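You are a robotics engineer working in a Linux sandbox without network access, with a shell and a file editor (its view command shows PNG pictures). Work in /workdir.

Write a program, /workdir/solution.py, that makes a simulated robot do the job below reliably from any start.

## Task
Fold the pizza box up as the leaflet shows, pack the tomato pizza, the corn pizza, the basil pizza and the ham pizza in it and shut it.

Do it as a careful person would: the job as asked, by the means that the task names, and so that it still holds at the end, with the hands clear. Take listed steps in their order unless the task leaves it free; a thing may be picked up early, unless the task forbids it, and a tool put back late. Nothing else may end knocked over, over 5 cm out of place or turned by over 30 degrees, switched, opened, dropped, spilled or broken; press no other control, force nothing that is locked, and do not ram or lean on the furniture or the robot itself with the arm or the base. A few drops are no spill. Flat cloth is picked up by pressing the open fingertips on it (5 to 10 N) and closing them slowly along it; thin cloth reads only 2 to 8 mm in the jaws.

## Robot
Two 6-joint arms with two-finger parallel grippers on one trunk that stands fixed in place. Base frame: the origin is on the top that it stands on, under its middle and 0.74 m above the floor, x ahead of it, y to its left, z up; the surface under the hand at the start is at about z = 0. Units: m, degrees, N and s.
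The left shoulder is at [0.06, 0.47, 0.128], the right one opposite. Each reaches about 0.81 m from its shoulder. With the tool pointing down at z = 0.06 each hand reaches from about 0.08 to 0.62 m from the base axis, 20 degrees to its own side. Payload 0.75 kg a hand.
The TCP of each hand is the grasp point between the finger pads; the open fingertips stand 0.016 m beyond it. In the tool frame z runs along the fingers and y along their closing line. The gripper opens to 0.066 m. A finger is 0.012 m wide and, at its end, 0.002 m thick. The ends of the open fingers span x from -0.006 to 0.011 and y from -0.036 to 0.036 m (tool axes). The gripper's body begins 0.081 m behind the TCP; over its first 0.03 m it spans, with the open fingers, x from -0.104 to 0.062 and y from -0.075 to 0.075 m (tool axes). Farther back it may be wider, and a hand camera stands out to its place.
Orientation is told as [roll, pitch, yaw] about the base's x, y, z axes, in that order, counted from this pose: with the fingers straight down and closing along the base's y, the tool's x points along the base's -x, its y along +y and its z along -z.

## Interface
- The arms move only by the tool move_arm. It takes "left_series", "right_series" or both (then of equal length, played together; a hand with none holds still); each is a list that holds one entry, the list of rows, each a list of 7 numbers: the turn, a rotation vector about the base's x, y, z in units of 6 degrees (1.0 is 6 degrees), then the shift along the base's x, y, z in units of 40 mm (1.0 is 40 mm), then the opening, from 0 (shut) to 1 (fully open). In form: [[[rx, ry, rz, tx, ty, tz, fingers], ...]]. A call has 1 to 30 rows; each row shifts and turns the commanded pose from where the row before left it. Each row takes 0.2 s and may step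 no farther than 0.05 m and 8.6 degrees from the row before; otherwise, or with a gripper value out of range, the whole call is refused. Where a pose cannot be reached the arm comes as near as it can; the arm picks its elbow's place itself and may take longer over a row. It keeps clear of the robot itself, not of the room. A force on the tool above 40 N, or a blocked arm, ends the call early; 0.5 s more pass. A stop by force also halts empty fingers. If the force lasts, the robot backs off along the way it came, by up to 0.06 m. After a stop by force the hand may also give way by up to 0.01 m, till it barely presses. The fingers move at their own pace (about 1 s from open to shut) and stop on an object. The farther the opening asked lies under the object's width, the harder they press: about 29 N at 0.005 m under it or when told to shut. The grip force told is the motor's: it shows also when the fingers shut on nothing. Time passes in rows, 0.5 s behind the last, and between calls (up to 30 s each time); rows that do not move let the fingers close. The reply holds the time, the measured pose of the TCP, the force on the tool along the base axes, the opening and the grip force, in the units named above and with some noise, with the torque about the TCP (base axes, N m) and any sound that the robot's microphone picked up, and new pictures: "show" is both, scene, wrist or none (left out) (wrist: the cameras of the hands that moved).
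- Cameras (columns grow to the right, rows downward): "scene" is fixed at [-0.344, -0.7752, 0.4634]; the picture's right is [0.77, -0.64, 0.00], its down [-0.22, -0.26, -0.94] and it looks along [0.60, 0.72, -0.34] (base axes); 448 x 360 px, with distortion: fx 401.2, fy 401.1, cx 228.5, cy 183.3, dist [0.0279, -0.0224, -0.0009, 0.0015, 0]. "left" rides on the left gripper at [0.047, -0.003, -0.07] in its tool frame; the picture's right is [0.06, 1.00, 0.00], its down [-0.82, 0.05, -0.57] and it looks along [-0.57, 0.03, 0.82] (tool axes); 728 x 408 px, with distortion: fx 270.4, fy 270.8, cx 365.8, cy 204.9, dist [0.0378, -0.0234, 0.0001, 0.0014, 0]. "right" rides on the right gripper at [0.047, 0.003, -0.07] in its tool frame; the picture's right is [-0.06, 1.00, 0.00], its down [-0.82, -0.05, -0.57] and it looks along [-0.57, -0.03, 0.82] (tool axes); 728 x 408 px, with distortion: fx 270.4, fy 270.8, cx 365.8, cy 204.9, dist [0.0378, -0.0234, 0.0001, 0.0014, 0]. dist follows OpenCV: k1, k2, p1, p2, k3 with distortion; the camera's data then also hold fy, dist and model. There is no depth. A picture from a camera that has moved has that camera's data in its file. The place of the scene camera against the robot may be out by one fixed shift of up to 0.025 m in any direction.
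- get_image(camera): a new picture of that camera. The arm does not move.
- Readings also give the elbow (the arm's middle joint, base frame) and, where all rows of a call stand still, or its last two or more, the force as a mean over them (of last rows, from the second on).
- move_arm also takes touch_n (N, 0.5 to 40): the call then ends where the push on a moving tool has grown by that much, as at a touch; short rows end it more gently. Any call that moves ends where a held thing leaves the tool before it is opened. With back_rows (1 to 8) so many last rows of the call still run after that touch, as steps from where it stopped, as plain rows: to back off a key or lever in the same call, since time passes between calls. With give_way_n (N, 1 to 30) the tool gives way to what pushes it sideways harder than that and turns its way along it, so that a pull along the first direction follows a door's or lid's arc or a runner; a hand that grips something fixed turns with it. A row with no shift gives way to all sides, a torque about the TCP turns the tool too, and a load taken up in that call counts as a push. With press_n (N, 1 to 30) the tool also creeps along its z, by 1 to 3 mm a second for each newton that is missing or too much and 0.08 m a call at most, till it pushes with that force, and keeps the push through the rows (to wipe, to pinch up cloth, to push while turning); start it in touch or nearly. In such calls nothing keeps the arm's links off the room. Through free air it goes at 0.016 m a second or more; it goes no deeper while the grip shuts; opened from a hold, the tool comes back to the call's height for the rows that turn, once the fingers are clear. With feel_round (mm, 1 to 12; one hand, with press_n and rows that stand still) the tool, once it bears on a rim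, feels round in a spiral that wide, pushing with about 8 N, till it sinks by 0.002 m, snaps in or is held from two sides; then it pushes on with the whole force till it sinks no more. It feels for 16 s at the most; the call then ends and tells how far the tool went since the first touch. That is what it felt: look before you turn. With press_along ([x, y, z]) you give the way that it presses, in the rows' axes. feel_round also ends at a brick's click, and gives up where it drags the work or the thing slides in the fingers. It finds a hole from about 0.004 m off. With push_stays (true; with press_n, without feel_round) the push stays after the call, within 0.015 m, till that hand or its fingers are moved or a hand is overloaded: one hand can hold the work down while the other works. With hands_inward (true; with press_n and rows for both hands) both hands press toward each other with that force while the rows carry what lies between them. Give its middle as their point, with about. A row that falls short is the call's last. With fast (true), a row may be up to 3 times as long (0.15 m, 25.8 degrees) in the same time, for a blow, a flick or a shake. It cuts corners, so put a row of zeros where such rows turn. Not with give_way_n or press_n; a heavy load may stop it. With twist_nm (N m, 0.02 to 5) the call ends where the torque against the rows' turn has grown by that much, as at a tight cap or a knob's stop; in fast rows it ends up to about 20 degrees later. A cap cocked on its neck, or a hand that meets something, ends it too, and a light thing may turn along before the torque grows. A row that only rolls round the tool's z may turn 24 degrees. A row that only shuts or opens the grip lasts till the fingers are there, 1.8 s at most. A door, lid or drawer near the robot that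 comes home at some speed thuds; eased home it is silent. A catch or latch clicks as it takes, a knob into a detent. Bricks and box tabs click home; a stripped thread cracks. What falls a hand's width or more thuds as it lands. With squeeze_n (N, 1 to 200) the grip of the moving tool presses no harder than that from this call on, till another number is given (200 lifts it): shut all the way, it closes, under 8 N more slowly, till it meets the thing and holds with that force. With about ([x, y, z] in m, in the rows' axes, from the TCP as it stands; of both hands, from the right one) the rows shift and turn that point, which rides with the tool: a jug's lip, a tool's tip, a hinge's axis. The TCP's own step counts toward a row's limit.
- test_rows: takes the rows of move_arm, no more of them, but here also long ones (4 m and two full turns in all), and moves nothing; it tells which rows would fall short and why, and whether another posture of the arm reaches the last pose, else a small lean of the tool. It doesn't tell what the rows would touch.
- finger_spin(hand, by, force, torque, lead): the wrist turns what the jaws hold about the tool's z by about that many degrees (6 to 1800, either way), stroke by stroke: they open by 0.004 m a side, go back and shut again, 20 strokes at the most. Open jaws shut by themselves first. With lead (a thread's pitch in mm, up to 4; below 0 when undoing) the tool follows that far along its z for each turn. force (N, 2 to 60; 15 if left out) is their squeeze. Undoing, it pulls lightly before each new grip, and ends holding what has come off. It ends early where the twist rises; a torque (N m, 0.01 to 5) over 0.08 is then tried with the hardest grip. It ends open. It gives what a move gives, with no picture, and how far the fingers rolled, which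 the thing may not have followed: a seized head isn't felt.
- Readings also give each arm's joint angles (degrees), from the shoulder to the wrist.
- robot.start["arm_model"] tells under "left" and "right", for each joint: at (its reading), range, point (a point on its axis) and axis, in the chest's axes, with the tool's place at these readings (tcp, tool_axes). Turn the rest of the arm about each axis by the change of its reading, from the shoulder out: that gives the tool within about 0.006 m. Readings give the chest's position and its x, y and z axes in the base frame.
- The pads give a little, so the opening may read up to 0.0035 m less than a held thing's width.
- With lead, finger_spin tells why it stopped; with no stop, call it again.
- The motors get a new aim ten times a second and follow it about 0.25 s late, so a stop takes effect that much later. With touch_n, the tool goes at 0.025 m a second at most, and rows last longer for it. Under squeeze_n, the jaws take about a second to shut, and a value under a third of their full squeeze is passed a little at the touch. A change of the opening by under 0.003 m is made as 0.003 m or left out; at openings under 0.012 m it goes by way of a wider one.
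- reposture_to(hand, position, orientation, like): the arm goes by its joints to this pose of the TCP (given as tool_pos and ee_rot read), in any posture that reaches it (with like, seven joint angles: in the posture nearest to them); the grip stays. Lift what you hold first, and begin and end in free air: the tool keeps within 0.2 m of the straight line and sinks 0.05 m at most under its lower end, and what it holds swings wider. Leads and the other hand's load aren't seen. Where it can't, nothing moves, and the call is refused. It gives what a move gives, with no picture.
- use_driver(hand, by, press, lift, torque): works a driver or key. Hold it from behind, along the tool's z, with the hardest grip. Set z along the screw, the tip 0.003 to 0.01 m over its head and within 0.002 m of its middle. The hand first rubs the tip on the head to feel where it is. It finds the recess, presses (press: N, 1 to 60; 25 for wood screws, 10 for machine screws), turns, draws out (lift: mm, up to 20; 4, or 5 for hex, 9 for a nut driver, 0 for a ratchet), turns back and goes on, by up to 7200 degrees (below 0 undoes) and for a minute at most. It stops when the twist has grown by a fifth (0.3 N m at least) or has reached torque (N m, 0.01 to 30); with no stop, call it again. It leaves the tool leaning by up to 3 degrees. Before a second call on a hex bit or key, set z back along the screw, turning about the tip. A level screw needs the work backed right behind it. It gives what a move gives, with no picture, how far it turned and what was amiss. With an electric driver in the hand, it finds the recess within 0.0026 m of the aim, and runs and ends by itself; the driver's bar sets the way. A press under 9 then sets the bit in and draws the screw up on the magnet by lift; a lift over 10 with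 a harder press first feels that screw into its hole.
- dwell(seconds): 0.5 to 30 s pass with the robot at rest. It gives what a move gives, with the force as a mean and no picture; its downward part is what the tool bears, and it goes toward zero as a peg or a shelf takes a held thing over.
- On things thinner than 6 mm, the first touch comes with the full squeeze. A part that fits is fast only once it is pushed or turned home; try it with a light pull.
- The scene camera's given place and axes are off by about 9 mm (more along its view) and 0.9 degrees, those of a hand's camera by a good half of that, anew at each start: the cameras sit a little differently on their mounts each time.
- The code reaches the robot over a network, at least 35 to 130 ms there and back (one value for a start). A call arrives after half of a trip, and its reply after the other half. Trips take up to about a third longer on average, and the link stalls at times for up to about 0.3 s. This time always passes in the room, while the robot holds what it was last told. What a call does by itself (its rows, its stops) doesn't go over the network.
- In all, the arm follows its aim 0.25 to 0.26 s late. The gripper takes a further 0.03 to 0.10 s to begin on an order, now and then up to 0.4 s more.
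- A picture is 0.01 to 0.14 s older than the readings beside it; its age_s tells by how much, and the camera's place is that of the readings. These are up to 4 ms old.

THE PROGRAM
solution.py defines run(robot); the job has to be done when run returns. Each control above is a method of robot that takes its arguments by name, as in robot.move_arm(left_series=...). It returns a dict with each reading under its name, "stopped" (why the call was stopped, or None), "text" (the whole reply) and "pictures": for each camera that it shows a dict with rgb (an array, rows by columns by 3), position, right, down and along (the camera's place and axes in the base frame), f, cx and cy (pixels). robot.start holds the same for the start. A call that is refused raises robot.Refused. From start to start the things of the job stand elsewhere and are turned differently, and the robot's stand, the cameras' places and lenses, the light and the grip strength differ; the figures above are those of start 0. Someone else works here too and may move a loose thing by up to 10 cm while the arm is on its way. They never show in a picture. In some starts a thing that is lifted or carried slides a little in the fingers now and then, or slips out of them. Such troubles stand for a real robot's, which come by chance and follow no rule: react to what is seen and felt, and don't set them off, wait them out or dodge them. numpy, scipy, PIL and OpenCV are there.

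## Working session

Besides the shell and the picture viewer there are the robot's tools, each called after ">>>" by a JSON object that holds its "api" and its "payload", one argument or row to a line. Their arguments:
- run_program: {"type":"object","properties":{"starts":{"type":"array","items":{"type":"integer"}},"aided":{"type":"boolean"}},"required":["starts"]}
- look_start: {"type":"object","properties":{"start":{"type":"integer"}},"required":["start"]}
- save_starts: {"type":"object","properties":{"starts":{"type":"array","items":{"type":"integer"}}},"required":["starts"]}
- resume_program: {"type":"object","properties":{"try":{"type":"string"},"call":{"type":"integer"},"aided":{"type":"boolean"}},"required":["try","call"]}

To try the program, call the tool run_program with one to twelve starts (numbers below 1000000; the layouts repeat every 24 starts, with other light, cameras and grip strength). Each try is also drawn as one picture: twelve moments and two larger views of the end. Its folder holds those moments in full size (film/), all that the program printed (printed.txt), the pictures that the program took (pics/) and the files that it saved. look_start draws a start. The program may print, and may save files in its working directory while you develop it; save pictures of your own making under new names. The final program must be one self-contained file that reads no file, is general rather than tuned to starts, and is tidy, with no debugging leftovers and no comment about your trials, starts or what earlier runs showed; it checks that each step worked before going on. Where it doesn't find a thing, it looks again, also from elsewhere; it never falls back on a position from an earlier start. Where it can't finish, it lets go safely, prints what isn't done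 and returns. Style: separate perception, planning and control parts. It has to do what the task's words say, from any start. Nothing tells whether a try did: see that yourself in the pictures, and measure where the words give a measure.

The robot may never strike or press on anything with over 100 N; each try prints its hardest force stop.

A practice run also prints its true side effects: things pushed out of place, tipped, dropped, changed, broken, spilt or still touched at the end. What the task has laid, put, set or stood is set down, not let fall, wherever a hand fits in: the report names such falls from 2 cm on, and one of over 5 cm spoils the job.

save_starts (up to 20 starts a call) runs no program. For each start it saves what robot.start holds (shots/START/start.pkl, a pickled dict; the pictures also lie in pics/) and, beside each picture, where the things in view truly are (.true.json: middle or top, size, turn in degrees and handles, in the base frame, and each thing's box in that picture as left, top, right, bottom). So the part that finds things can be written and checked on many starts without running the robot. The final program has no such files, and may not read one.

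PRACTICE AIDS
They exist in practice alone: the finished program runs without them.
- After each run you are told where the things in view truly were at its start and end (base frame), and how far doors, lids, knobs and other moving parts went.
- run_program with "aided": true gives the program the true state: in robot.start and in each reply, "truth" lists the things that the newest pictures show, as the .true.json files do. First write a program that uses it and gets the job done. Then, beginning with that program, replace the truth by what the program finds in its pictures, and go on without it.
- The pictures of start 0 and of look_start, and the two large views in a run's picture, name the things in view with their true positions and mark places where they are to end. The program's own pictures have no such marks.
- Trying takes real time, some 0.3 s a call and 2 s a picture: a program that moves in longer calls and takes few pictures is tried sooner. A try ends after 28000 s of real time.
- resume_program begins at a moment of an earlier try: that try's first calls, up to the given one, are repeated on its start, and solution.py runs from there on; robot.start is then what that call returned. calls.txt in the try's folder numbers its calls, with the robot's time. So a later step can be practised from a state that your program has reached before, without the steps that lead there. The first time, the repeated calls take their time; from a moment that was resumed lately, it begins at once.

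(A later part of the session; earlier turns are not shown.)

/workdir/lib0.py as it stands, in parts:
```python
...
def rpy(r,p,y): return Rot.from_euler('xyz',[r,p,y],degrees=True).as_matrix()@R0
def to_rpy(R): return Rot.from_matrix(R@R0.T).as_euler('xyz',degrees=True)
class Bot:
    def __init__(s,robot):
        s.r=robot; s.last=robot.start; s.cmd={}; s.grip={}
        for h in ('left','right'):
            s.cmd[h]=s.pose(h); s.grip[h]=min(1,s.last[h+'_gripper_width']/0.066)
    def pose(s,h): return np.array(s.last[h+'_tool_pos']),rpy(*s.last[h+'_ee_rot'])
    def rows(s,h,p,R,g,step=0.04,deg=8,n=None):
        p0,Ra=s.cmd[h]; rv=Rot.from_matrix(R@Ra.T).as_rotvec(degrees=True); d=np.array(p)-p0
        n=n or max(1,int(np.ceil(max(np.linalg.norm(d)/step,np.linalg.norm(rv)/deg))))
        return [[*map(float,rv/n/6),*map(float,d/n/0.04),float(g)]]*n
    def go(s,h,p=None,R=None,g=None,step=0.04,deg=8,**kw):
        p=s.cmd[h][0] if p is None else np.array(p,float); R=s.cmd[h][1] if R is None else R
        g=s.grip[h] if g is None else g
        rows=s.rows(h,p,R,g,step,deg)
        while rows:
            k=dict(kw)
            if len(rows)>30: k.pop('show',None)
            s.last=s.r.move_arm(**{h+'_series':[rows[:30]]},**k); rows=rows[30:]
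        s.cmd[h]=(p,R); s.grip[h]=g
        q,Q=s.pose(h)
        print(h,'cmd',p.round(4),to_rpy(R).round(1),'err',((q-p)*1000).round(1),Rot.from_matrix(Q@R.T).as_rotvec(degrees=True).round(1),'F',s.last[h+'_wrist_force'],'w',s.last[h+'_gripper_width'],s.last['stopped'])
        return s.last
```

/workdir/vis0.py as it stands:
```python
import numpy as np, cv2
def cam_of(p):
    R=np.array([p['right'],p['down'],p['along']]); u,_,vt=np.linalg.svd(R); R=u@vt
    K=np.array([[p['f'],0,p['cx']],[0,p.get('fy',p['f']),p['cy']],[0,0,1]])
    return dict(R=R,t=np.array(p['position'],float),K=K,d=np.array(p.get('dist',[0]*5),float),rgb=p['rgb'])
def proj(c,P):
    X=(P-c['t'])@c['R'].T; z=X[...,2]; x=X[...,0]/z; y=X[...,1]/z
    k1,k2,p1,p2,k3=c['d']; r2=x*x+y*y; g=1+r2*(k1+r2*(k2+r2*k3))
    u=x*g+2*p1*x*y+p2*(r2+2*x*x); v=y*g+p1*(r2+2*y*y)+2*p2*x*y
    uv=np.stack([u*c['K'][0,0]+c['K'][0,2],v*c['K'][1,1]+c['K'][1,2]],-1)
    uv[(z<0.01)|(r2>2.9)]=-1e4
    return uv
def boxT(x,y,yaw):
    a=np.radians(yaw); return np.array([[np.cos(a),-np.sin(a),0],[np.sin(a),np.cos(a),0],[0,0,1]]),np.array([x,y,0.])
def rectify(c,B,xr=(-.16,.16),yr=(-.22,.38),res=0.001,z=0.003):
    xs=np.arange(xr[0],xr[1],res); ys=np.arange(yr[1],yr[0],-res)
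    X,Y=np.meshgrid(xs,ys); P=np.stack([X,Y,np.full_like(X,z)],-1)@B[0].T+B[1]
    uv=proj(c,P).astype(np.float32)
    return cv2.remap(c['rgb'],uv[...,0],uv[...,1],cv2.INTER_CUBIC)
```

View /workdir/tmp/a.png

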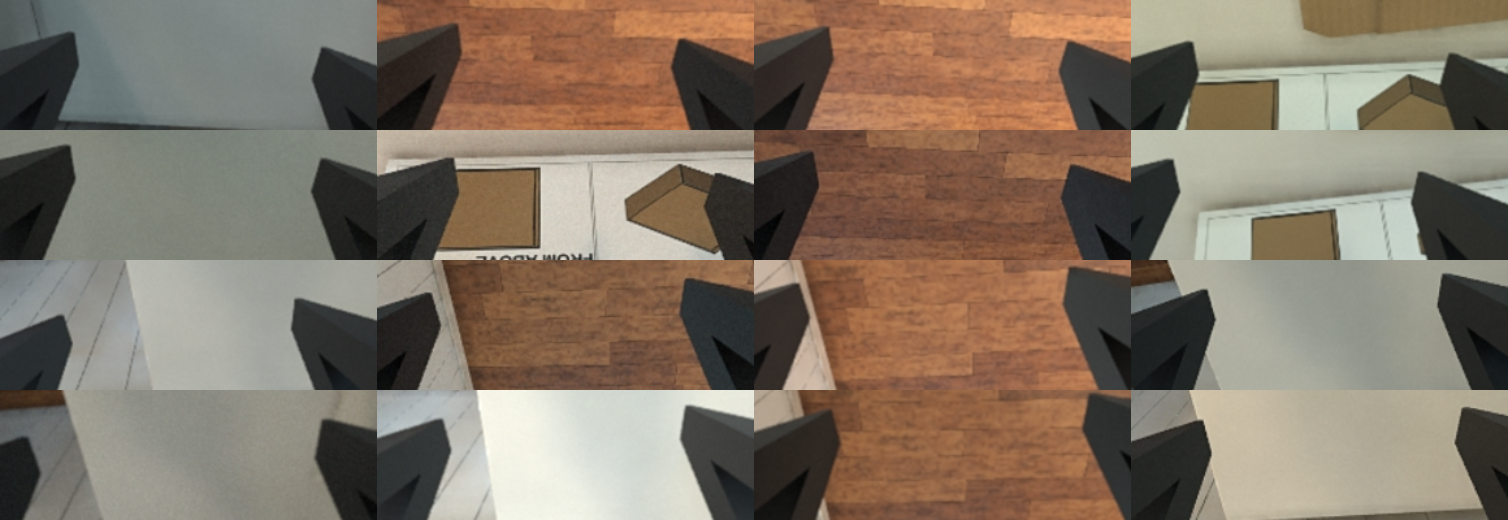

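```bash
cd /workdir; cat >> vis0.py <<'E'

from scipy.spatial.transform import Rotation as Rot
HALF=np.array([(0,-197.5),(30,-197.5),(30,-201),(65,-201),(65,-197.5),(82,-197.5),(82,-148.5),(86,-148.5),(86,-146),(89.5,-146),(125,-146),(134.5,-128),(134.5,-88),(136.5,-88),(136.5,88),(134.5,88),(134.5,125),(125,144),(89.5,144),(82,146),(100,157),(114,172),(123.5,192),(123.5,292),(82,311),(82,314.7),(66,356),(0,356)])/1000
def outline_samples(half=HALF,step=0.004):
    P=[];N=[]
    for a,b in zip(half[:-1],half[1:]):
        L=np.linalg.norm(b-a)
        if L<0.012: continue
        d=(b-a)/L; n=np.array([d[1],-d[0]])
        for s in np.arange(0.003,L-0.002,step):
            for m in (1,-1):
                P.append((a+d*s)*[m,1]); N.append(n*[m,1])
    return np.c_[P,np.zeros(len(P))],np.c_[N,np.zeros(len(N))]
def cardness(rgb):
    f=cv2.GaussianBlur(rgb.astype(np.float32),(0,0),0.7)+4
    return (f[...,0]-f[...,2])/f.sum(-1), f.mean(-1)
def samp(img,uv): return cv2.remap(img,uv[...,0].astype(np.float32),uv[...,1].astype(np.float32),cv2.INTER_LINEAR,borderValue=np.nan)
def moved(c,x):
    c=dict(c); c['R']=c['R']@Rot.from_rotvec(-x[:3]).as_matrix(); c['t']=c['t']+x[3:]; return c
def fit_cam(c,B,half=HALF,ranges=(30,20,10,5,3,3)):
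    P,N=outline_samples(half); P=P@B[0].T+B[1]; N=N@B[0].T
    ch,lum=cardness(c['rgb']); tot=np.zeros(6)
    for rg in ranges:
        Q=P.copy(); Q[:,2]=np.where(((c['t']-P)*N).sum(1)>0,0,0.003)
        uv=proj(c,Q); T=np.cross(N,[0,0,1]); t=proj(c,Q+T*1e-3)-uv; n=np.c_[-t[:,1],t[:,0]]; n/=np.linalg.norm(n,axis=1,keepdims=True)+1e-9
        n*=np.sign(((proj(c,Q+N*1e-3)-uv)*n).sum(1))[:,None]
        s=np.arange(-rg-4,rg+4.1,0.5); pts=uv[:,None]+n[:,None]*s[None,:,None]
        a=samp(ch,pts); l=samp(lum,pts)
        k=6; inn=a[:,:-2*k]; out=a[:,2*k:]; g=(a[:,k-2:-k-2]-a[:,k+2:-k+2])
        good=(inn>0.11)&(out<0.08)&(l[:,2*k:]>85)&(l[:,:-2*k]>60)
        g=np.where(good,g,0); g=np.nan_to_num(g); i=g.argmax(1); ok=g.max(1)>0.03
        w=g*(np.abs(np.arange(g.shape[1])[None]-i[:,None])<=3); d=(w*s[k:-k]).sum(1)/(w.sum(1)+1e-9)
        tgt=uv+n*d[:,None]
        Qo,no,to=Q[ok],n[ok],tgt[ok]
        for it in range(6):
            r=((proj(c,Qo)-to)*no).sum(1)
            J=np.stack([(((proj(moved(c,e*1e-5),Qo)-to)*no).sum(1)-r)/1e-5 for e in np.eye(6)],1)
            sc=max(0.5,rg/8) if it>1 else rg; w=1/(1+(r/sc)**2)
            Pr=np.diag([1/0.05**2]*3+[1/0.01**2]*3)*2
            x=-np.linalg.solve(J.T@(J*w[:,None])+Pr,J.T@(w*r)+Pr@tot); c=moved(c,x); tot+=x
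    return c,tot,r,Qo,J.T@(J*w[:,None])
E
cat > tmp/r.py <<'E'
import pickle,cv2,numpy as np,sys
sys.path.insert(0,'.')
from vis0 import *
np.set_printoptions(suppress=True,linewidth=200,precision=1)
acc=0;W=0
for run,B in (('005_start0',boxT(.188,.071,29)),('005_start15',boxT(.21,.125,0))):
    o=pickle.load(open(f'runs/{run}/out.pkl','rb'))
    for i in range(14):
        c=cam_of(list(o[i]['pictures'].values())[0]); c,x,r,Q,H=fit_cam(c,B)
        print(run,i,len(r),np.median(abs(r)).round(2),np.degrees(x[:3]),x[3:]*1000)
        if np.median(abs(r))>0.6 or len(r)<60: continue
        im=rectify(c,B,res=0.0004,xr=(-.15,.15),yr=(-.21,.37)).astype(float)
        xs=np.arange(-.15,.15,.0004); ys=np.arange(.37,-.21,-.0004); X,Y=np.meshgrid(xs,ys); P=np.stack([X,Y,0*X],-1)@B[0].T+B[1]
        d=P-c['t']; w=(abs(d[...,2])/np.linalg.norm(d,axis=-1)**2)**6
        valid=cv2.erode((cv2.GaussianBlur(im.mean(-1),(0,0),6)>80).astype(np.uint8),np.ones((25,25)))
        w=w*valid; acc=acc+im*w[...,None]; W=W+w
im=(acc/(W[...,None]+1e-9)).clip(0,255).astype(np.uint8)
im2=im.copy()
for m in (1,-1): cv2.polylines(im2,[np.int32(np.c_[(HALF[:,0]*m+.15)/.0004,(.37-HALF[:,1])/.0004]*16)],False,(0,0,255),1,cv2.LINE_AA,4)
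cv2.imwrite('tmp/a.png',np.hstack([im,im2])[...,::-1])
E
python3 tmp/r.py
```

```text
005_start0 0 222 0.36 [-0.1 -0.4  0.4] [-1.8 -4.7  3.7]
005_start0 1 244 0.36 [-0.4  0.4  0.4] [-0.4 -2.5  2. ]
005_start0 2 168 0.13 [-0.3  0.1  0.7] [-2.9 -4.4  2.2]
005_start0 3 133 0.38 [-0.6 -0.6  0.5] [-7.  -2.8  3. ]
005_start0 4 83 0.27 [-0.9  1.2  0.4] [ 1.2  2.  -0.2]
005_start0 5 114 0.07 [-0.8  0.3  0.4] [-3.8 -1.5  0.4]
005_start0 6 149 0.08 [-1.2  0.6  0.5] [-1.3 -0.2 -0.4]
005_start0 7 197 0.28 [-0.7 -0.1  0.7] [-2.2 -0.2 -0.5]
005_start0 8 60 0.13 [-0.4 -1.6 -3.8] [-8.8 14.   3.9]
005_start0 9 205 0.2 [ 0.7 -1.7 -3.4] [-13.7   9.9   1.4]
005_start0 10 130 0.38 [ 1.4  0.  -2.9] [-5.9  5.   3.4]
005_start0 11 168 0.16 [ 1.3 -1.3 -2.3] [-13.9   3.5   0.1]
005_start0 12 194 0.12 [ 1.3 -0.7 -2.3] [-11.5   4.9   4.7]
005_start0 13 66 0.11 [ 2.5 -0.1 -1.7] [-8.4 -5.7  6. ]
005_start15 0 235 0.38 [-1.2 -1.9  0.2] [-8.3 -2.9 -0.8]
005_start15 1 231 0.13 [-1.8 -1.   0.5] [-8.  -3.1  0.6]
005_start15 2 228 0.33 [-2.1 -1.4  0.2] [-9.9 -2.7 -2.1]
005_start15 3 114 0.48 [-2.3 -1.4 -0.1] [-10.7  -3.5  -4.5]
005_start15 4 138 0.41 [-2.7 -0.4 -0.4] [-5.7 -1.6 -2.1]
005_start15 5 104 0.4 [-4.2  0.7 -1.6] [ 0.7  4.1 -2.1]
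005_start15 6 143 0.37 [-3.  -0.8 -0.6] [-3.8  0.2 -2.2]
005_start15 7 209 0.1 [-1.6 -2.1  0. ] [-4.4 -0.9 -1.4]
005_start15 8 78 0.39 [ 0.6 -1.7 -1.1] [  8.2  -3.2 -11.1]
005_start15 9 183 0.1 [ 0.9 -3.1 -0.9] [-3.2  7.1 -6. ]
005_start15 10 108 0.19 [ 1.5 -3.7  0.9] [-5.5  8.4 -4.2]
005_start15 11 166 0.12 [ 2.2 -2.7  0.4] [-1.   7.9 -3.5]
005_start15 12 217 0.11 [ 1.7 -3.3  1. ] [-1.2  6.9 -1.5]
005_start15 13 69 0.3 [ 2.9 -3.2  1.5] [ 2.5  0.8 -9.1]
```

View /workdir/tmp/a.png

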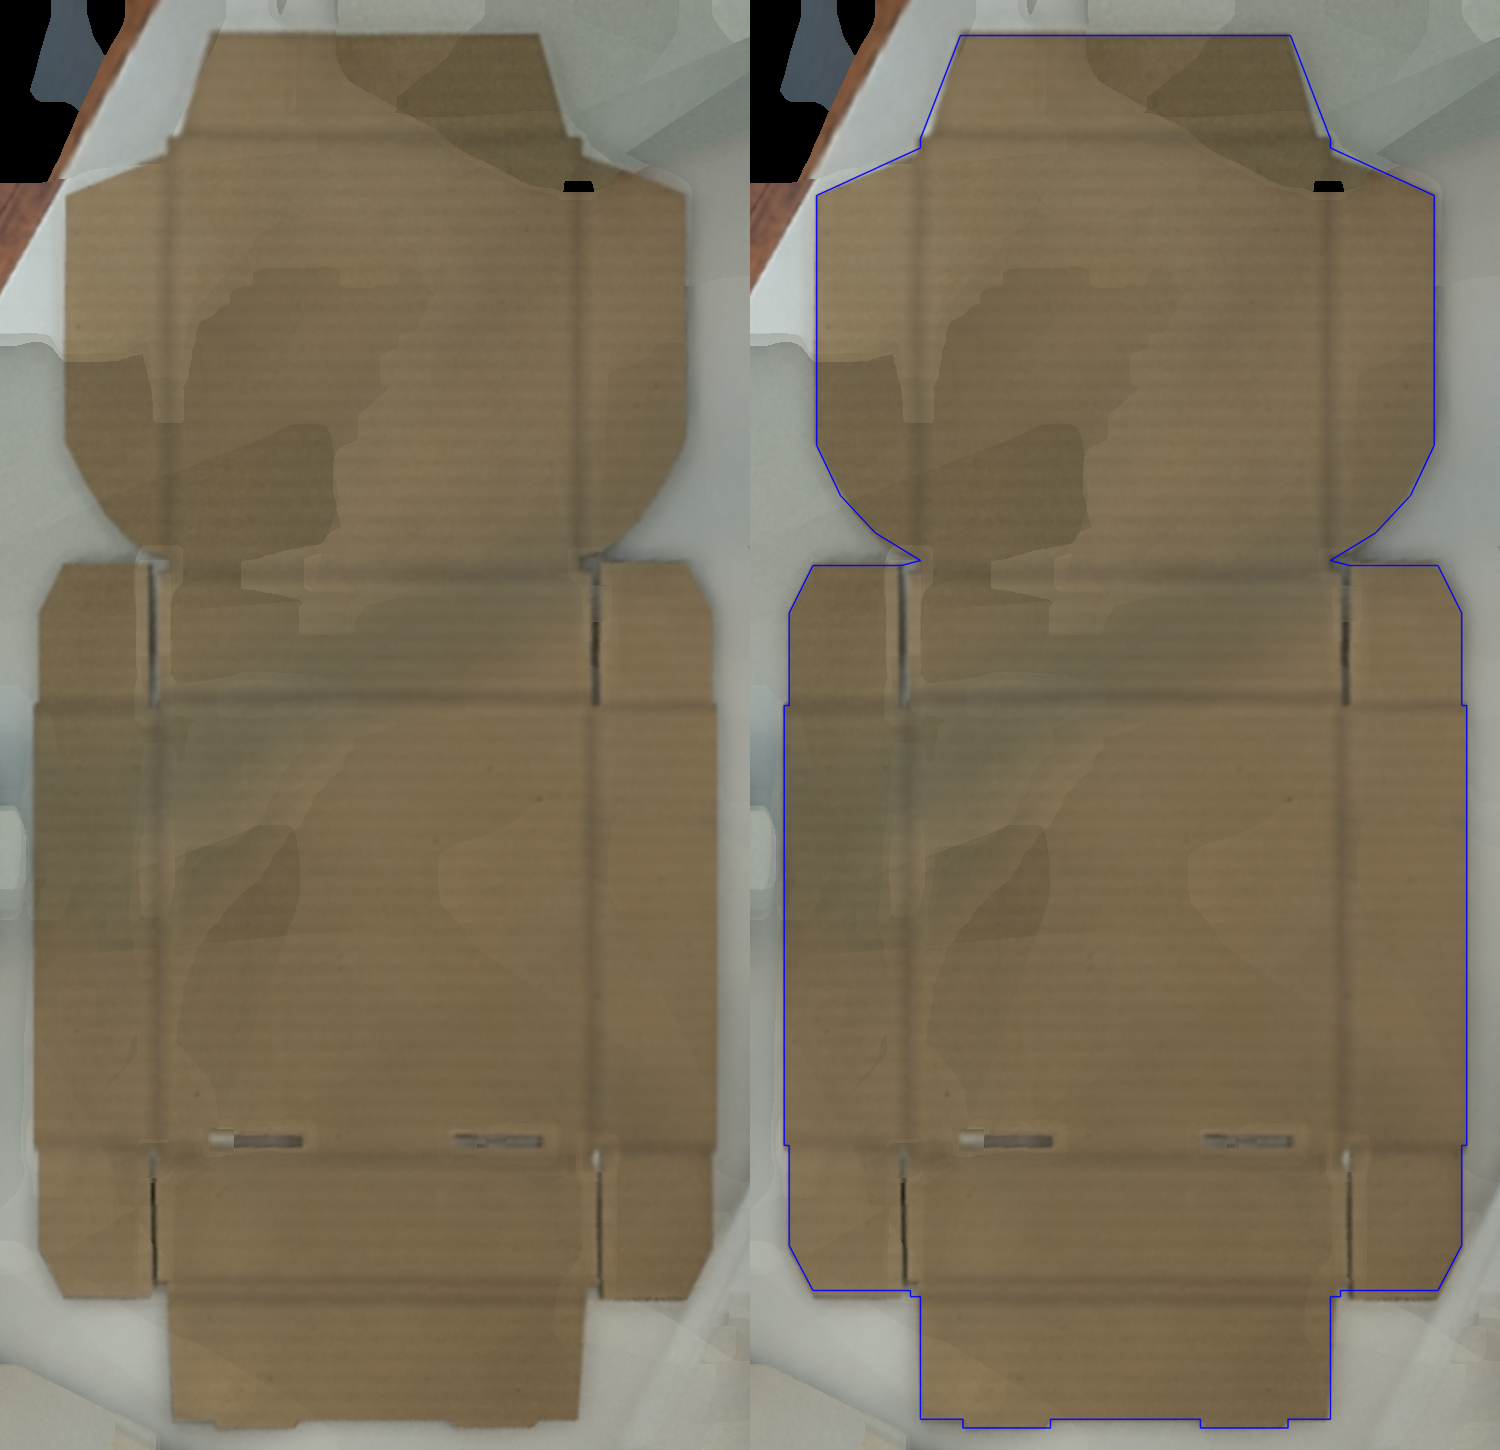

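```bash
cd /workdir; python3 - <<'E'
s=open('vis0.py').read()
import re
s=re.sub(r"HALF=.*\n","HALF=np.array([(0,-198),(31,-198),(32,-201),(63,-201),(64,-198),(81,-198),(84,-148.5),(86,-148.5),(86,-146),(89.5,-149),(124.5,-149),(134.5,-129),(134.5,-88),(136.5,-88),(136.5,88),(134.5,88),(134.5,125),(125,144.5),(89.5,144.5),(82,146),(96,152),(110,166),(123.7,192),(123.7,292),(82.5,308),(82.5,315),(77.5,315),(65.5,356.5),(0,356.5)])/1000\n",s,1)
open('vis0.py','w').write(s)
s=open('lib0.py').read()
s=s.replace("        print(h,'cmd'","        if s.verbose: print(h,'cmd'").replace("class Bot:","class Bot:\n    verbose=False")
open('lib0.py','w').write(s)
E
cat > solution.py <<'E'
import sys; sys.path.insert(0,'/workdir')
from lib0 import *
def run(robot):
    b=Bot(robot)
    out=[]
    def snap(h,tag):
        r=robot.get_image(camera=h); r['state']={k:v for k,v in b.last.items() if k!='pictures'}; r['tag']=tag; out.append(r); return r
    for h,m in (('left',1),('right',-1)):
        b.go(h,[0.27,0.33*m,0.14],rpy(0,20,-40*m))
        for g in (1,0.5,0.0):
            b.go(h,g=g); b.go(h,g=g); snap(h,'own')
    b.go('right',[0.22,-0.06,0.12],rpy(0,0,90),g=1)
    b.go('left',[0.2,0.12,0.13],rpy(0,-45,-90),g=1); snap('left','other')
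    b.go('right',R=rpy(0,0,0));  snap('left','other')
    b.go('right',g=0); b.go('right',g=0);  snap('left','other')
    b.go('right',R=rpy(0,0,90));  snap('left','other')
    pickle.dump(out,open('out.pkl','wb'))
E
```

```text
<stdin>:3: DeprecationWarning: 'count' is passed as positional argument
```

>>> {"api": "run_program", "payload": {
  "starts": [4,14,9,3]
}}

```text
start 4: the program ran to its end; ended at 31 s after 30 calls; force stops 0; side effects: none; picture: runs/006_start4/film.png
truly, at the start (base frame, m): pizza box middle [0.194, 0.102, 0.002], turned -3.0 degrees; tomato pizza middle [0.113, -0.199, 0.021], turned -80.0 degrees; pizza box inside top [0.194, 0.103, 0.003], turned -3.0 degrees; corn pizza middle [0.125, -0.292, 0.021], turned 3.0 degrees; basil pizza middle [0.228, -0.28, 0.021], turned 99.0 degrees; ham pizza middle [0.216, -0.186, 0.021], turned -176.0 degrees; pizza box right lid wing middle [0.306, 0.329, 0.002], turned to 0.0 degrees (shut 90.0, open 0.0); pizza box lid flap middle [0.209, 0.437, 0.002], turned to 0.0 degrees (shut 90.0, open 0.0); pizza box lid middle [0.204, 0.33, 0.002], turned to 0.0 degrees (shut 90.0, open 0.0); pizza box right back ear middle [0.31, 0.213, 0.002], turned to 0.0 degrees (shut 90.0, open 0.0); wooden serving board middle [0.171, -0.239, 0.006], turned -83.0 degrees; pizza box back wall middle [0.199, 0.218, 0.002], turned to -0.0 degrees (shut 90.0, open 0.0); pizza box left lid wing middle [0.103, 0.338, 0.002], turned to 0.0 degrees (shut 90.0, open 0.0); pizza box right side middle [0.305, 0.097, 0.002], turned to 0.0 degrees (shut 90.0, open 0.0); pizza box left back ear middle [0.088, 0.223, 0.002], turned to 0.0 degrees (shut 90.0, open 0.0); pizza box inner wall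 middle [0.186, -0.071, 0.002], turned to 0.0 degrees (shut 90.0, open 0.0)
truly, at the end (base frame, m): pizza box middle [0.194, 0.102, 0.002], turned -3.0 degrees; tomato pizza middle [0.113, -0.199, 0.021], turned -80.0 degrees; pizza box inside top [0.194, 0.103, 0.003], turned -3.0 degrees; corn pizza middle [0.125, -0.292, 0.021], turned 3.0 degrees; basil pizza middle [0.228, -0.28, 0.021], turned 99.0 degrees; ham pizza middle [0.216, -0.186, 0.021], turned -176.0 degrees; pizza box inner wall middle [0.186, -0.071, 0.002], turned to 0.0 degrees (shut 90.0, open 0.0); pizza box wall top middle [0.187, -0.043, 0.002], turned to -0.0 degrees (shut 90.0, open 0.0); pizza box front wall middle [0.189, -0.015, 0.002], turned to -0.0 degrees (shut 90.0, open 0.0); pizza box right front ear middle [0.3, -0.021, 0.002], turned to -0.0 degrees (shut 90.0, open 0.0); pizza box back wall middle [0.199, 0.218, 0.002], turned to -0.0 degrees (shut 90.0, open 0.0); pizza box right side middle [0.305, 0.097, 0.002], turned to 0.0 degrees (shut 90.0, open 0.0); pizza box left side middle [0.082, 0.107, 0.002], turned to 0.0 degrees (shut 90.0, open 0.0); pizza box left front ear middle [0.077, -0.011, 0.002], turned to -0.0 degrees (shut 90.0, open 0.0); pizza box right back ear middle [0.31, 0.213, 0.002], turned to 0.0 degrees (shut 90.0, open 0.0); pizza box left back ear middle [0.088, 0.223, 0.002], turned to 0.0 degrees (shut 90.0, open 0.0)
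truly, parts that move: pizza box right lid wing turns from 90 (shut) to 0 (open) degrees: 0 at the start, 0 to 0 on the way, 0 at the end; pizza box lid flap turns from 90 (shut) to 0 (open) degrees: 0 at the start, 0 to 0 on the way, 0 at the end; pizza box lid turns from 90 (shut) to 0 (open) degrees: 0 at the start, 0 to 0 on the way, 0 at the end; pizza box right back ear turns from 90 (shut) to 0 (open) degrees: 0 at the start, 0 to 0 on the way, 0 at the end; pizza box back wall turns from 90 (shut) to 0 (open) degrees: -0 at the start, -0 to -0 on the way, -0 at the end; pizza box left lid wing turns from 90 (shut) to 0 (open) degrees: 0 at the start, 0 to 0 on the way, 0 at the end; pizza box right side turns from 90 (shut) to 0 (open) degrees: 0 at the start, 0 to 0 on the way, 0 at the end; pizza box left back ear turns from 90 (shut) to 0 (open) degrees: 0 at the start, 0 to 0 on the way, 0 at the end

start 14: the program ran to its end; ended at 29 s after 30 calls; force stops 0; side effects: none; picture: runs/006_start14/film.png
truly, at the start (base frame, m): pizza box middle [0.166, 0.123, 0.002], turned -1.0 degrees; tomato pizza middle [0.082, -0.191, 0.021], turned -94.0 degrees; pizza box inside top [0.166, 0.125, 0.003], turned -1.0 degrees; corn pizza middle [0.072, -0.284, 0.021], turned -11.0 degrees; basil pizza middle [0.175, -0.296, 0.021], turned 85.0 degrees; ham pizza middle [0.186, -0.203, 0.021], turned 170.0 degrees; pizza box right lid wing middle [0.269, 0.354, 0.002], turned to 0.0 degrees (shut 90.0, open 0.0); wooden serving board middle [0.129, -0.243, 0.006], turned -97.0 degrees; pizza box lid flap middle [0.169, 0.458, 0.002], turned to 0.0 degrees (shut 90.0, open 0.0); pizza box lid middle [0.168, 0.351, 0.002], turned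 to 0.0 degrees (shut 90.0, open 0.0); pizza box right back ear middle [0.278, 0.238, 0.002], turned to 0.0 degrees (shut 90.0, open 0.0); pizza box back wall middle [0.167, 0.24, 0.002], turned to -0.0 degrees (shut 90.0, open 0.0); pizza box inner wall middle [0.164, -0.05, 0.002], turned to 0.0 degrees (shut 90.0, open 0.0); leaflet middle [0.489, 0.089, 0.133], turned -89.0 degrees; pizza box left lid wing middle [0.066, 0.356, 0.002], turned to 0.0 degrees (shut 90.0, open 0.0); pizza box wall top middle [0.164, -0.022, 0.002], turned to -0.0 degrees (shut 90.0, open 0.0)
truly, at the end (base frame, m): pizza box middle [0.166, 0.123, 0.002], turned -1.0 degrees; tomato pizza middle [0.082, -0.191, 0.021], turned -94.0 degrees; pizza box inside top [0.166, 0.125, 0.003], turned -1.0 degrees; corn pizza middle [0.072, -0.284, 0.021], turned -11.0 degrees; basil pizza middle [0.175, -0.296, 0.021], turned 85.0 degrees; ham pizza middle [0.186, -0.203, 0.021], turned 170.0 degrees; pizza box inner wall middle [0.164, -0.05, 0.002], turned to 0.0 degrees (shut 90.0, open 0.0); pizza box wall top middle [0.164, -0.022, 0.002], turned to -0.0 degrees (shut 90.0, open 0.0); pizza box front wall middle [0.164, 0.006, 0.002], turned to -0.0 degrees (shut 90.0, open 0.0); pizza box right front ear middle [0.276, 0.005, 0.002], turned to -0.0 degrees (shut 90.0, open 0.0); pizza box right side middle [0.277, 0.122, 0.002], turned to 0.0 degrees (shut 90.0, open 0.0); pizza box back wall middle [0.167, 0.24, 0.002], turned to -0.0 degrees (shut 90.0, open 0.0); pizza box right back ear middle [0.278, 0.238, 0.002], turned to 0.0 degrees (shut 90.0, open 0.0); pizza box left side middle [0.054, 0.124, 0.002], turned to 0.0 degrees (shut 90.0, open 0.0); pizza box left front ear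 middle [0.053, 0.007, 0.002], turned to -0.0 degrees (shut 90.0, open 0.0); pizza box left back ear middle [0.055, 0.24, 0.002], turned to 0.0 degrees (shut 90.0, open 0.0)
truly, parts that move: pizza box right lid wing turns from 90 (shut) to 0 (open) degrees: 0 at the start, 0 to 0 on the way, 0 at the end; pizza box lid flap turns from 90 (shut) to 0 (open) degrees: 0 at the start, 0 to 0 on the way, 0 at the end; pizza box lid turns from 90 (shut) to 0 (open) degrees: 0 at the start, 0 to 0 on the way, 0 at the end; pizza box right back ear turns from 90 (shut) to 0 (open) degrees: 0 at the start, 0 to 0 on the way, 0 at the end; pizza box back wall turns from 90 (shut) to 0 (open) degrees: -0 at the start, -0 to -0 on the way, -0 at the end; pizza box inner wall turns from 90 (shut) to 0 (open) degrees: 0 at the start, 0 to 0 on the way, 0 at the end; pizza box left lid wing turns from 90 (shut) to 0 (open) degrees: 0 at the start, 0 to 0 on the way, 0 at the end; pizza box wall top turns from 90 (shut) to 0 (open) degrees: -0 at the start, -0 to -0 on the way, -0 at the end

start 9: the program ran to its end; ended at 28 s after 30 calls; force stops 0; side effects: none; picture: runs/006_start9/film.png
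truly, at the start (base frame, m): pizza box middle [0.211, 0.094, 0.002], turned 5.0 degrees; tomato pizza middle [0.128, -0.196, 0.021], turned -91.0 degrees; pizza box inside top [0.211, 0.096, 0.003], turned 5.0 degrees; corn pizza middle [0.121, -0.29, 0.021], turned -8.0 degrees; basil pizza middle [0.224, -0.298, 0.021], turned 88.0 degrees; ham pizza middle [0.231, -0.204, 0.021], turned 173.0 degrees; pizza box right lid wing middle [0.293, 0.333, 0.002], turned to 0.0 degrees (shut 90.0, open 0.0); wooden serving board middle [0.176, -0.247, 0.006], turned -94.0 degrees; pizza box lid flap middle [0.184, 0.428, 0.002], turned to 0.0 degrees (shut 90.0, open 0.0); pizza box lid middle [0.193, 0.322, 0.002], turned to 0.0 degrees (shut 90.0, open 0.0); pizza box right back ear middle [0.313, 0.219, 0.002], turned to 0.0 degrees (shut 90.0, open 0.0); leaflet middle [0.453, 0.115, 0.133], turned -86.0 degrees; pizza box back wall middle [0.202, 0.211, 0.002], turned to -0.0 degrees (shut 90.0, open 0.0); pizza box inner wall middle [0.225, -0.078, 0.002], turned to 0.0 degrees (shut 90.0, open 0.0); pizza box left lid wing middle [0.091, 0.317, 0.002], turned to 0.0 degrees (shut 90.0, open 0.0); pizza box wall top middle [0.223, -0.05, 0.002], turned to -0.0 degrees (shut 90.0, open 0.0)
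truly, at the end (base frame, m): pizza box middle [0.211, 0.094, 0.002], turned 5.0 degrees; tomato pizza middle [0.128, -0.196, 0.021], turned -91.0 degrees; pizza box inside top [0.211, 0.096, 0.003], turned 5.0 degrees; corn pizza middle [0.121, -0.29, 0.021], turned -8.0 degrees; basil pizza middle [0.224, -0.298, 0.021], turned 88.0 degrees; ham pizza middle [0.231, -0.204, 0.021], turned 173.0 degrees; pizza box inner wall middle [0.225, -0.078, 0.002], turned to 0.0 degrees (shut 90.0, open 0.0); pizza box wall top middle [0.223, -0.05, 0.002], turned to -0.0 degrees (shut 90.0, open 0.0); pizza box front wall middle [0.221, -0.022, 0.002], turned to -0.0 degrees (shut 90.0, open 0.0); pizza box back wall middle [0.202, 0.211, 0.002], turned to -0.0 degrees (shut 90.0, open 0.0); pizza box left front ear middle [0.11, -0.032, 0.002], turned to -0.0 degrees (shut 90.0, open 0.0); pizza box left side middle [0.1, 0.085, 0.002], turned to 0.0 degrees (shut 90.0, open 0.0); pizza box right front ear middle [0.332, -0.014, 0.002], turned to -0.0 degrees (shut 90.0, open 0.0); pizza box right side middle [0.323, 0.103, 0.002], turned to 0.0 degrees (shut 90.0, open 0.0); pizza box right back ear middle [0.313, 0.219, 0.002], turned to 0.0 degrees (shut 90.0, open 0.0); wooden serving board middle [0.176, -0.247, 0.006], turned -94.0 degrees
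truly, parts that move: pizza box right lid wing turns from 90 (shut) to 0 (open) degrees: 0 at the start, 0 to 0 on the way, 0 at the end; pizza box lid flap turns from 90 (shut) to 0 (open) degrees: 0 at the start, 0 to 0 on the way, 0 at the end; pizza box lid turns from 90 (shut) to 0 (open) degrees: 0 at the start, 0 to 0 on the way, 0 at the end; pizza box right back ear turns from 90 (shut) to 0 (open) degrees: 0 at the start, 0 to 0 on the way, 0 at the end; pizza box back wall turns from 90 (shut) to 0 (open) degrees: -0 at the start, -0 to -0 on the way, -0 at the end; pizza box inner wall turns from 90 (shut) to 0 (open) degrees: 0 at the start, 0 to 0 on the way, 0 at the end; pizza box left lid wing turns from 90 (shut) to 0 (open) degrees: 0 at the start, 0 to 0 on the way, 0 at the end; pizza box wall top turns from 90 (shut) to 0 (open) degrees: -0 at the start, -0 to -0 on the way, -0 at the end

start 3: the program ran to its end; ended at 30 s after 30 calls; force stops 0; side effects: none; picture: runs/006_start3/film.png
truly, at the start (base frame, m): pizza box middle [0.203, 0.104, 0.002], turned 10.0 degrees; tomato pizza middle [0.141, -0.17, 0.021], turned -85.0 degrees; pizza box inside top [0.203, 0.106, 0.003], turned 10.0 degrees; corn pizza middle [0.144, -0.263, 0.021], turned -2.0 degrees; basil pizza middle [0.248, -0.26, 0.021], turned 94.0 degrees; ham pizza middle [0.245, -0.166, 0.021], turned 179.0 degrees; pizza box right front ear middle [0.334, 0.009, 0.002], turned to -0.0 degrees (shut 90.0, open 0.0); pizza box front wall middle [0.224, -0.011, 0.002], turned to -0.0 degrees (shut 90.0, open 0.0); pizza box wall top middle [0.229, -0.039, 0.002], turned to -0.0 degrees (shut 90.0, open 0.0); pizza box inner wall middle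 [0.234, -0.066, 0.002], turned to 0.0 degrees (shut 90.0, open 0.0); leaflet middle [0.474, 0.061, 0.133], turned -84.0 degrees; pizza box right side middle [0.313, 0.124, 0.002], turned to 0.0 degrees (shut 90.0, open 0.0); pizza box left front ear middle [0.115, -0.032, 0.002], turned to -0.0 degrees (shut 90.0, open 0.0); pizza box left side middle [0.093, 0.084, 0.002], turned to 0.0 degrees (shut 90.0, open 0.0); wooden serving board middle [0.194, -0.215, 0.006], turned -88.0 degrees; pizza box right back ear middle [0.292, 0.239, 0.002], turned to 0.0 degrees (shut 90.0, open 0.0)
truly, at the end (base frame, m): pizza box middle [0.203, 0.104, 0.002], turned 10.0 degrees; tomato pizza middle [0.141, -0.17, 0.021], turned -85.0 degrees; pizza box inside top [0.203, 0.106, 0.003], turned 10.0 degrees; corn pizza middle [0.144, -0.263, 0.021], turned -2.0 degrees; basil pizza middle [0.248, -0.26, 0.021], turned 94.0 degrees; ham pizza middle [0.245, -0.166, 0.021], turned 179.0 degrees; pizza box inner wall middle [0.234, -0.066, 0.002], turned to 0.0 degrees (shut 90.0, open 0.0); pizza box wall top middle [0.229, -0.039, 0.002], turned to -0.0 degrees (shut 90.0, open 0.0); pizza box front wall middle [0.224, -0.011, 0.002], turned to -0.0 degrees (shut 90.0, open 0.0); pizza box left front ear middle [0.115, -0.032, 0.002], turned to -0.0 degrees (shut 90.0, open 0.0); pizza box back wall middle [0.182, 0.219, 0.002], turned to -0.0 degrees (shut 90.0, open 0.0); pizza box left side middle [0.093, 0.084, 0.002], turned to 0.0 degrees (shut 90.0, open 0.0); pizza box right side middle [0.313, 0.124, 0.002], turned to 0.0 degrees (shut 90.0, open 0.0); pizza box right front ear middle [0.334, 0.009, 0.002], turned to -0.0 degrees (shut 90.0, open 0.0); wooden serving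 board middle [0.194, -0.215, 0.006], turned -88.0 degrees; pizza box left back ear middle [0.072, 0.198, 0.002], turned to 0.0 degrees (shut 90.0, open 0.0)
truly, parts that move: pizza box right front ear turns from 90 (shut) to 0 (open) degrees: -0 at the start, -0 to -0 on the way, -0 at the end; pizza box front wall turns from 90 (shut) to 0 (open) degrees: -0 at the start, -0 to -0 on the way, -0 at the end; pizza box wall top turns from 90 (shut) to 0 (open) degrees: -0 at the start, -0 to -0 on the way, -0 at the end; pizza box inner wall turns from 90 (shut) to 0 (open) degrees: 0 at the start, 0 to 0 on the way, 0 at the end; pizza box right side turns from 90 (shut) to 0 (open) degrees: 0 at the start, 0 to 0 on the way, 0 at the end; pizza box left front ear turns from 90 (shut) to 0 (open) degrees: -0 at the start, -0 to -0 on the way, -0 at the end; pizza box left side turns from 90 (shut) to 0 (open) degrees: 0 at the start, 0 to 0 on the way, 0 at the end; pizza box right back ear turns from 90 (shut) to 0 (open) degrees: 0 at the start, 0 to 0 on the way, 0 at the end
```

```bash
cd /workdir; cat > tmp/l.py <<'E'
import pickle,cv2,numpy as np
o=pickle.load(open('runs/006_start4/out.pkl','rb'))
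ims=[list(r['pictures'].values())[0]['rgb'] for r in o]
print([(r['state']['left_gripper_width'],r['state']['right_gripper_width']) for r in o])
sel=[1,2,6,7,8,9]
ims=[ims[i] if i<6 else cv2.rotate(ims[i],cv2.ROTATE_180) for i in sel]
cv2.imwrite('tmp/a.png',np.vstack([np.hstack(ims[i:i+2]) for i in range(0,6,2)])[...,::-1])
E
python3 tmp/l.py
```

```text
[(0.066, 0.066), (0.033, 0.066), (0.0, 0.066), (0.0, 0.066), (0.0, 0.033), (0.0, 0.0), (0.0654, 0.066), (0.0654, 0.066), (0.0654, 0.0), (0.0654, 0.0)]
```

View /workdir/tmp/a.png

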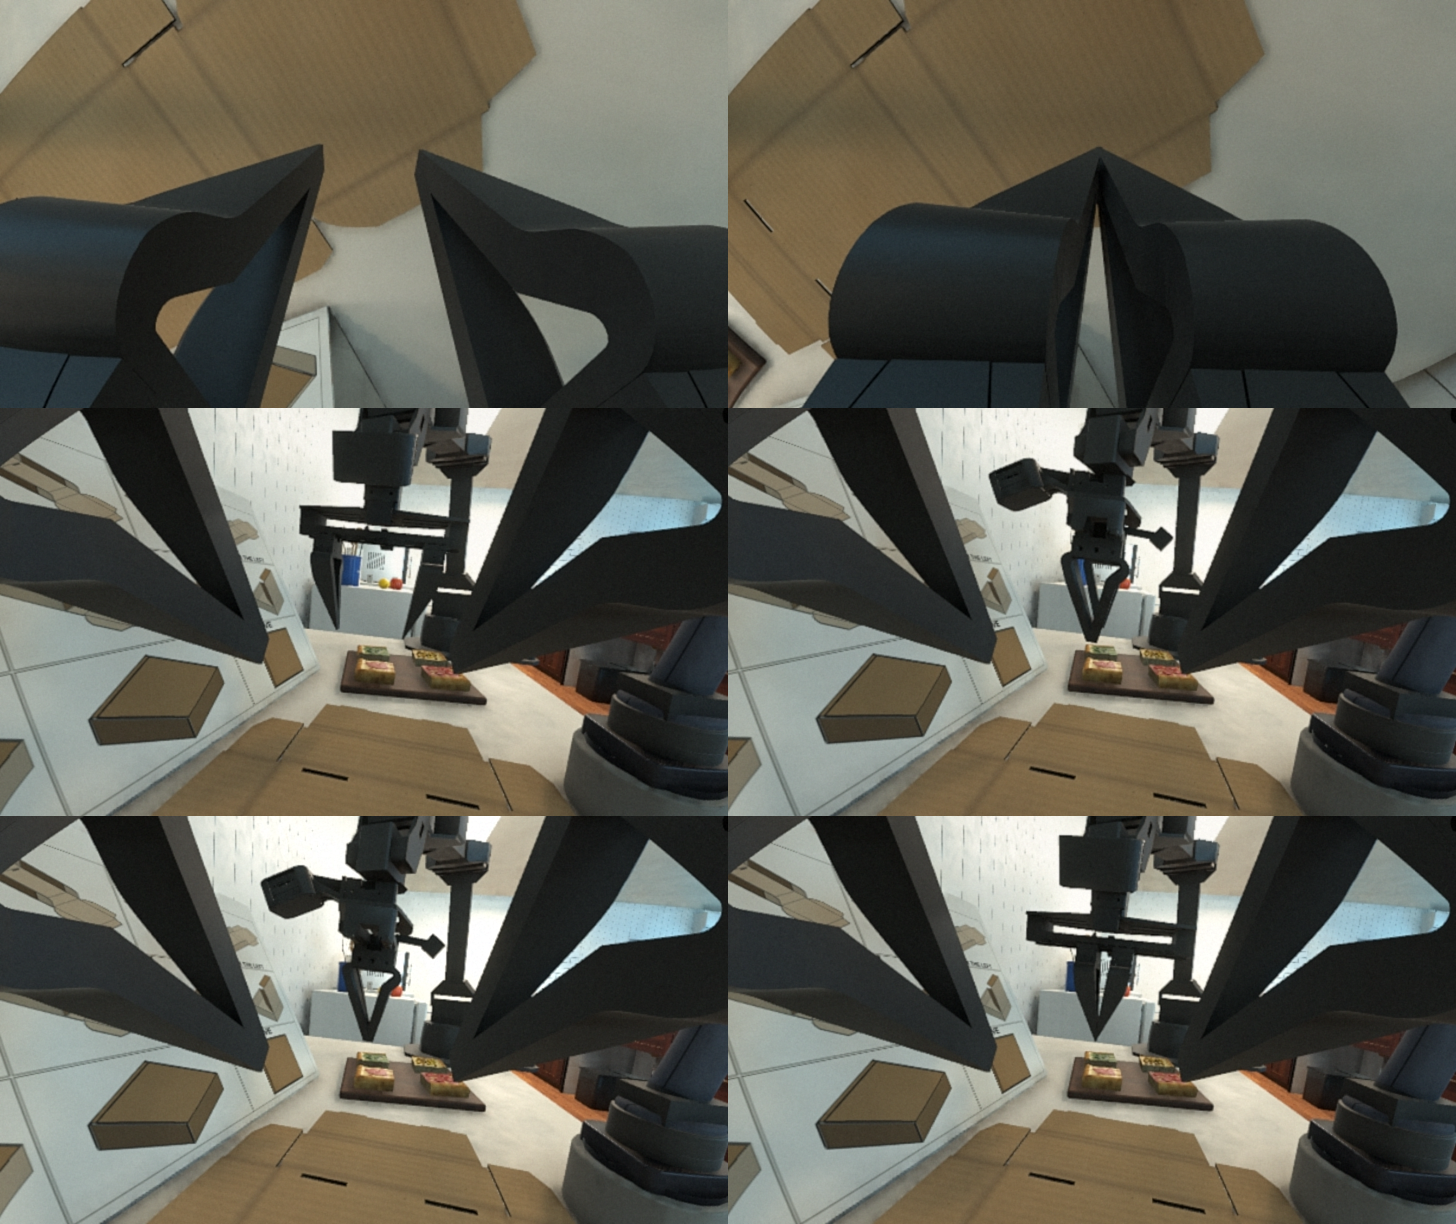

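```bash
cd /workdir; cat > tmp/l.py <<'E'
import pickle,cv2,numpy as np,sys
sys.path.insert(0,'.')
from vis0 import *; from lib0 import *
o=pickle.load(open('runs/006_start4/out.pkl','rb'))
t=[]
for i,ax in ((6,1),(9,1),(8,0)):
    r=o[i]; c=cam_of(r['pictures']['left']); st=r['state']
    p=np.array(st['right_tool_pos']); R=rpy(*st['right_ee_rot'])
    res=0.0004; a,z=np.meshgrid(np.arange(-.11,.11,res),np.arange(-.2,.04,res))
    P=p+a[...,None]*R[:,ax]+z[...,None]*R[:,2]
    uv=proj(c,P).astype(np.float32); im=cv2.remap(c['rgb'],uv[...,0],uv[...,1],cv2.INTER_CUBIC)
    im=(255*(im/255.)**0.6).astype(np.uint8)
    for k in range(0,600,50): cv2.line(im,(0,k),(549,k),(255,0,0),1)
    for k in range(25,550,50): cv2.line(im,(k,0),(k,599),(255,0,0),1)
    t.append(im)
cv2.imwrite('tmp/a.png',np.hstack(t)[...,::-1])
E
python3 tmp/l.py
```

```text
(no output)
```

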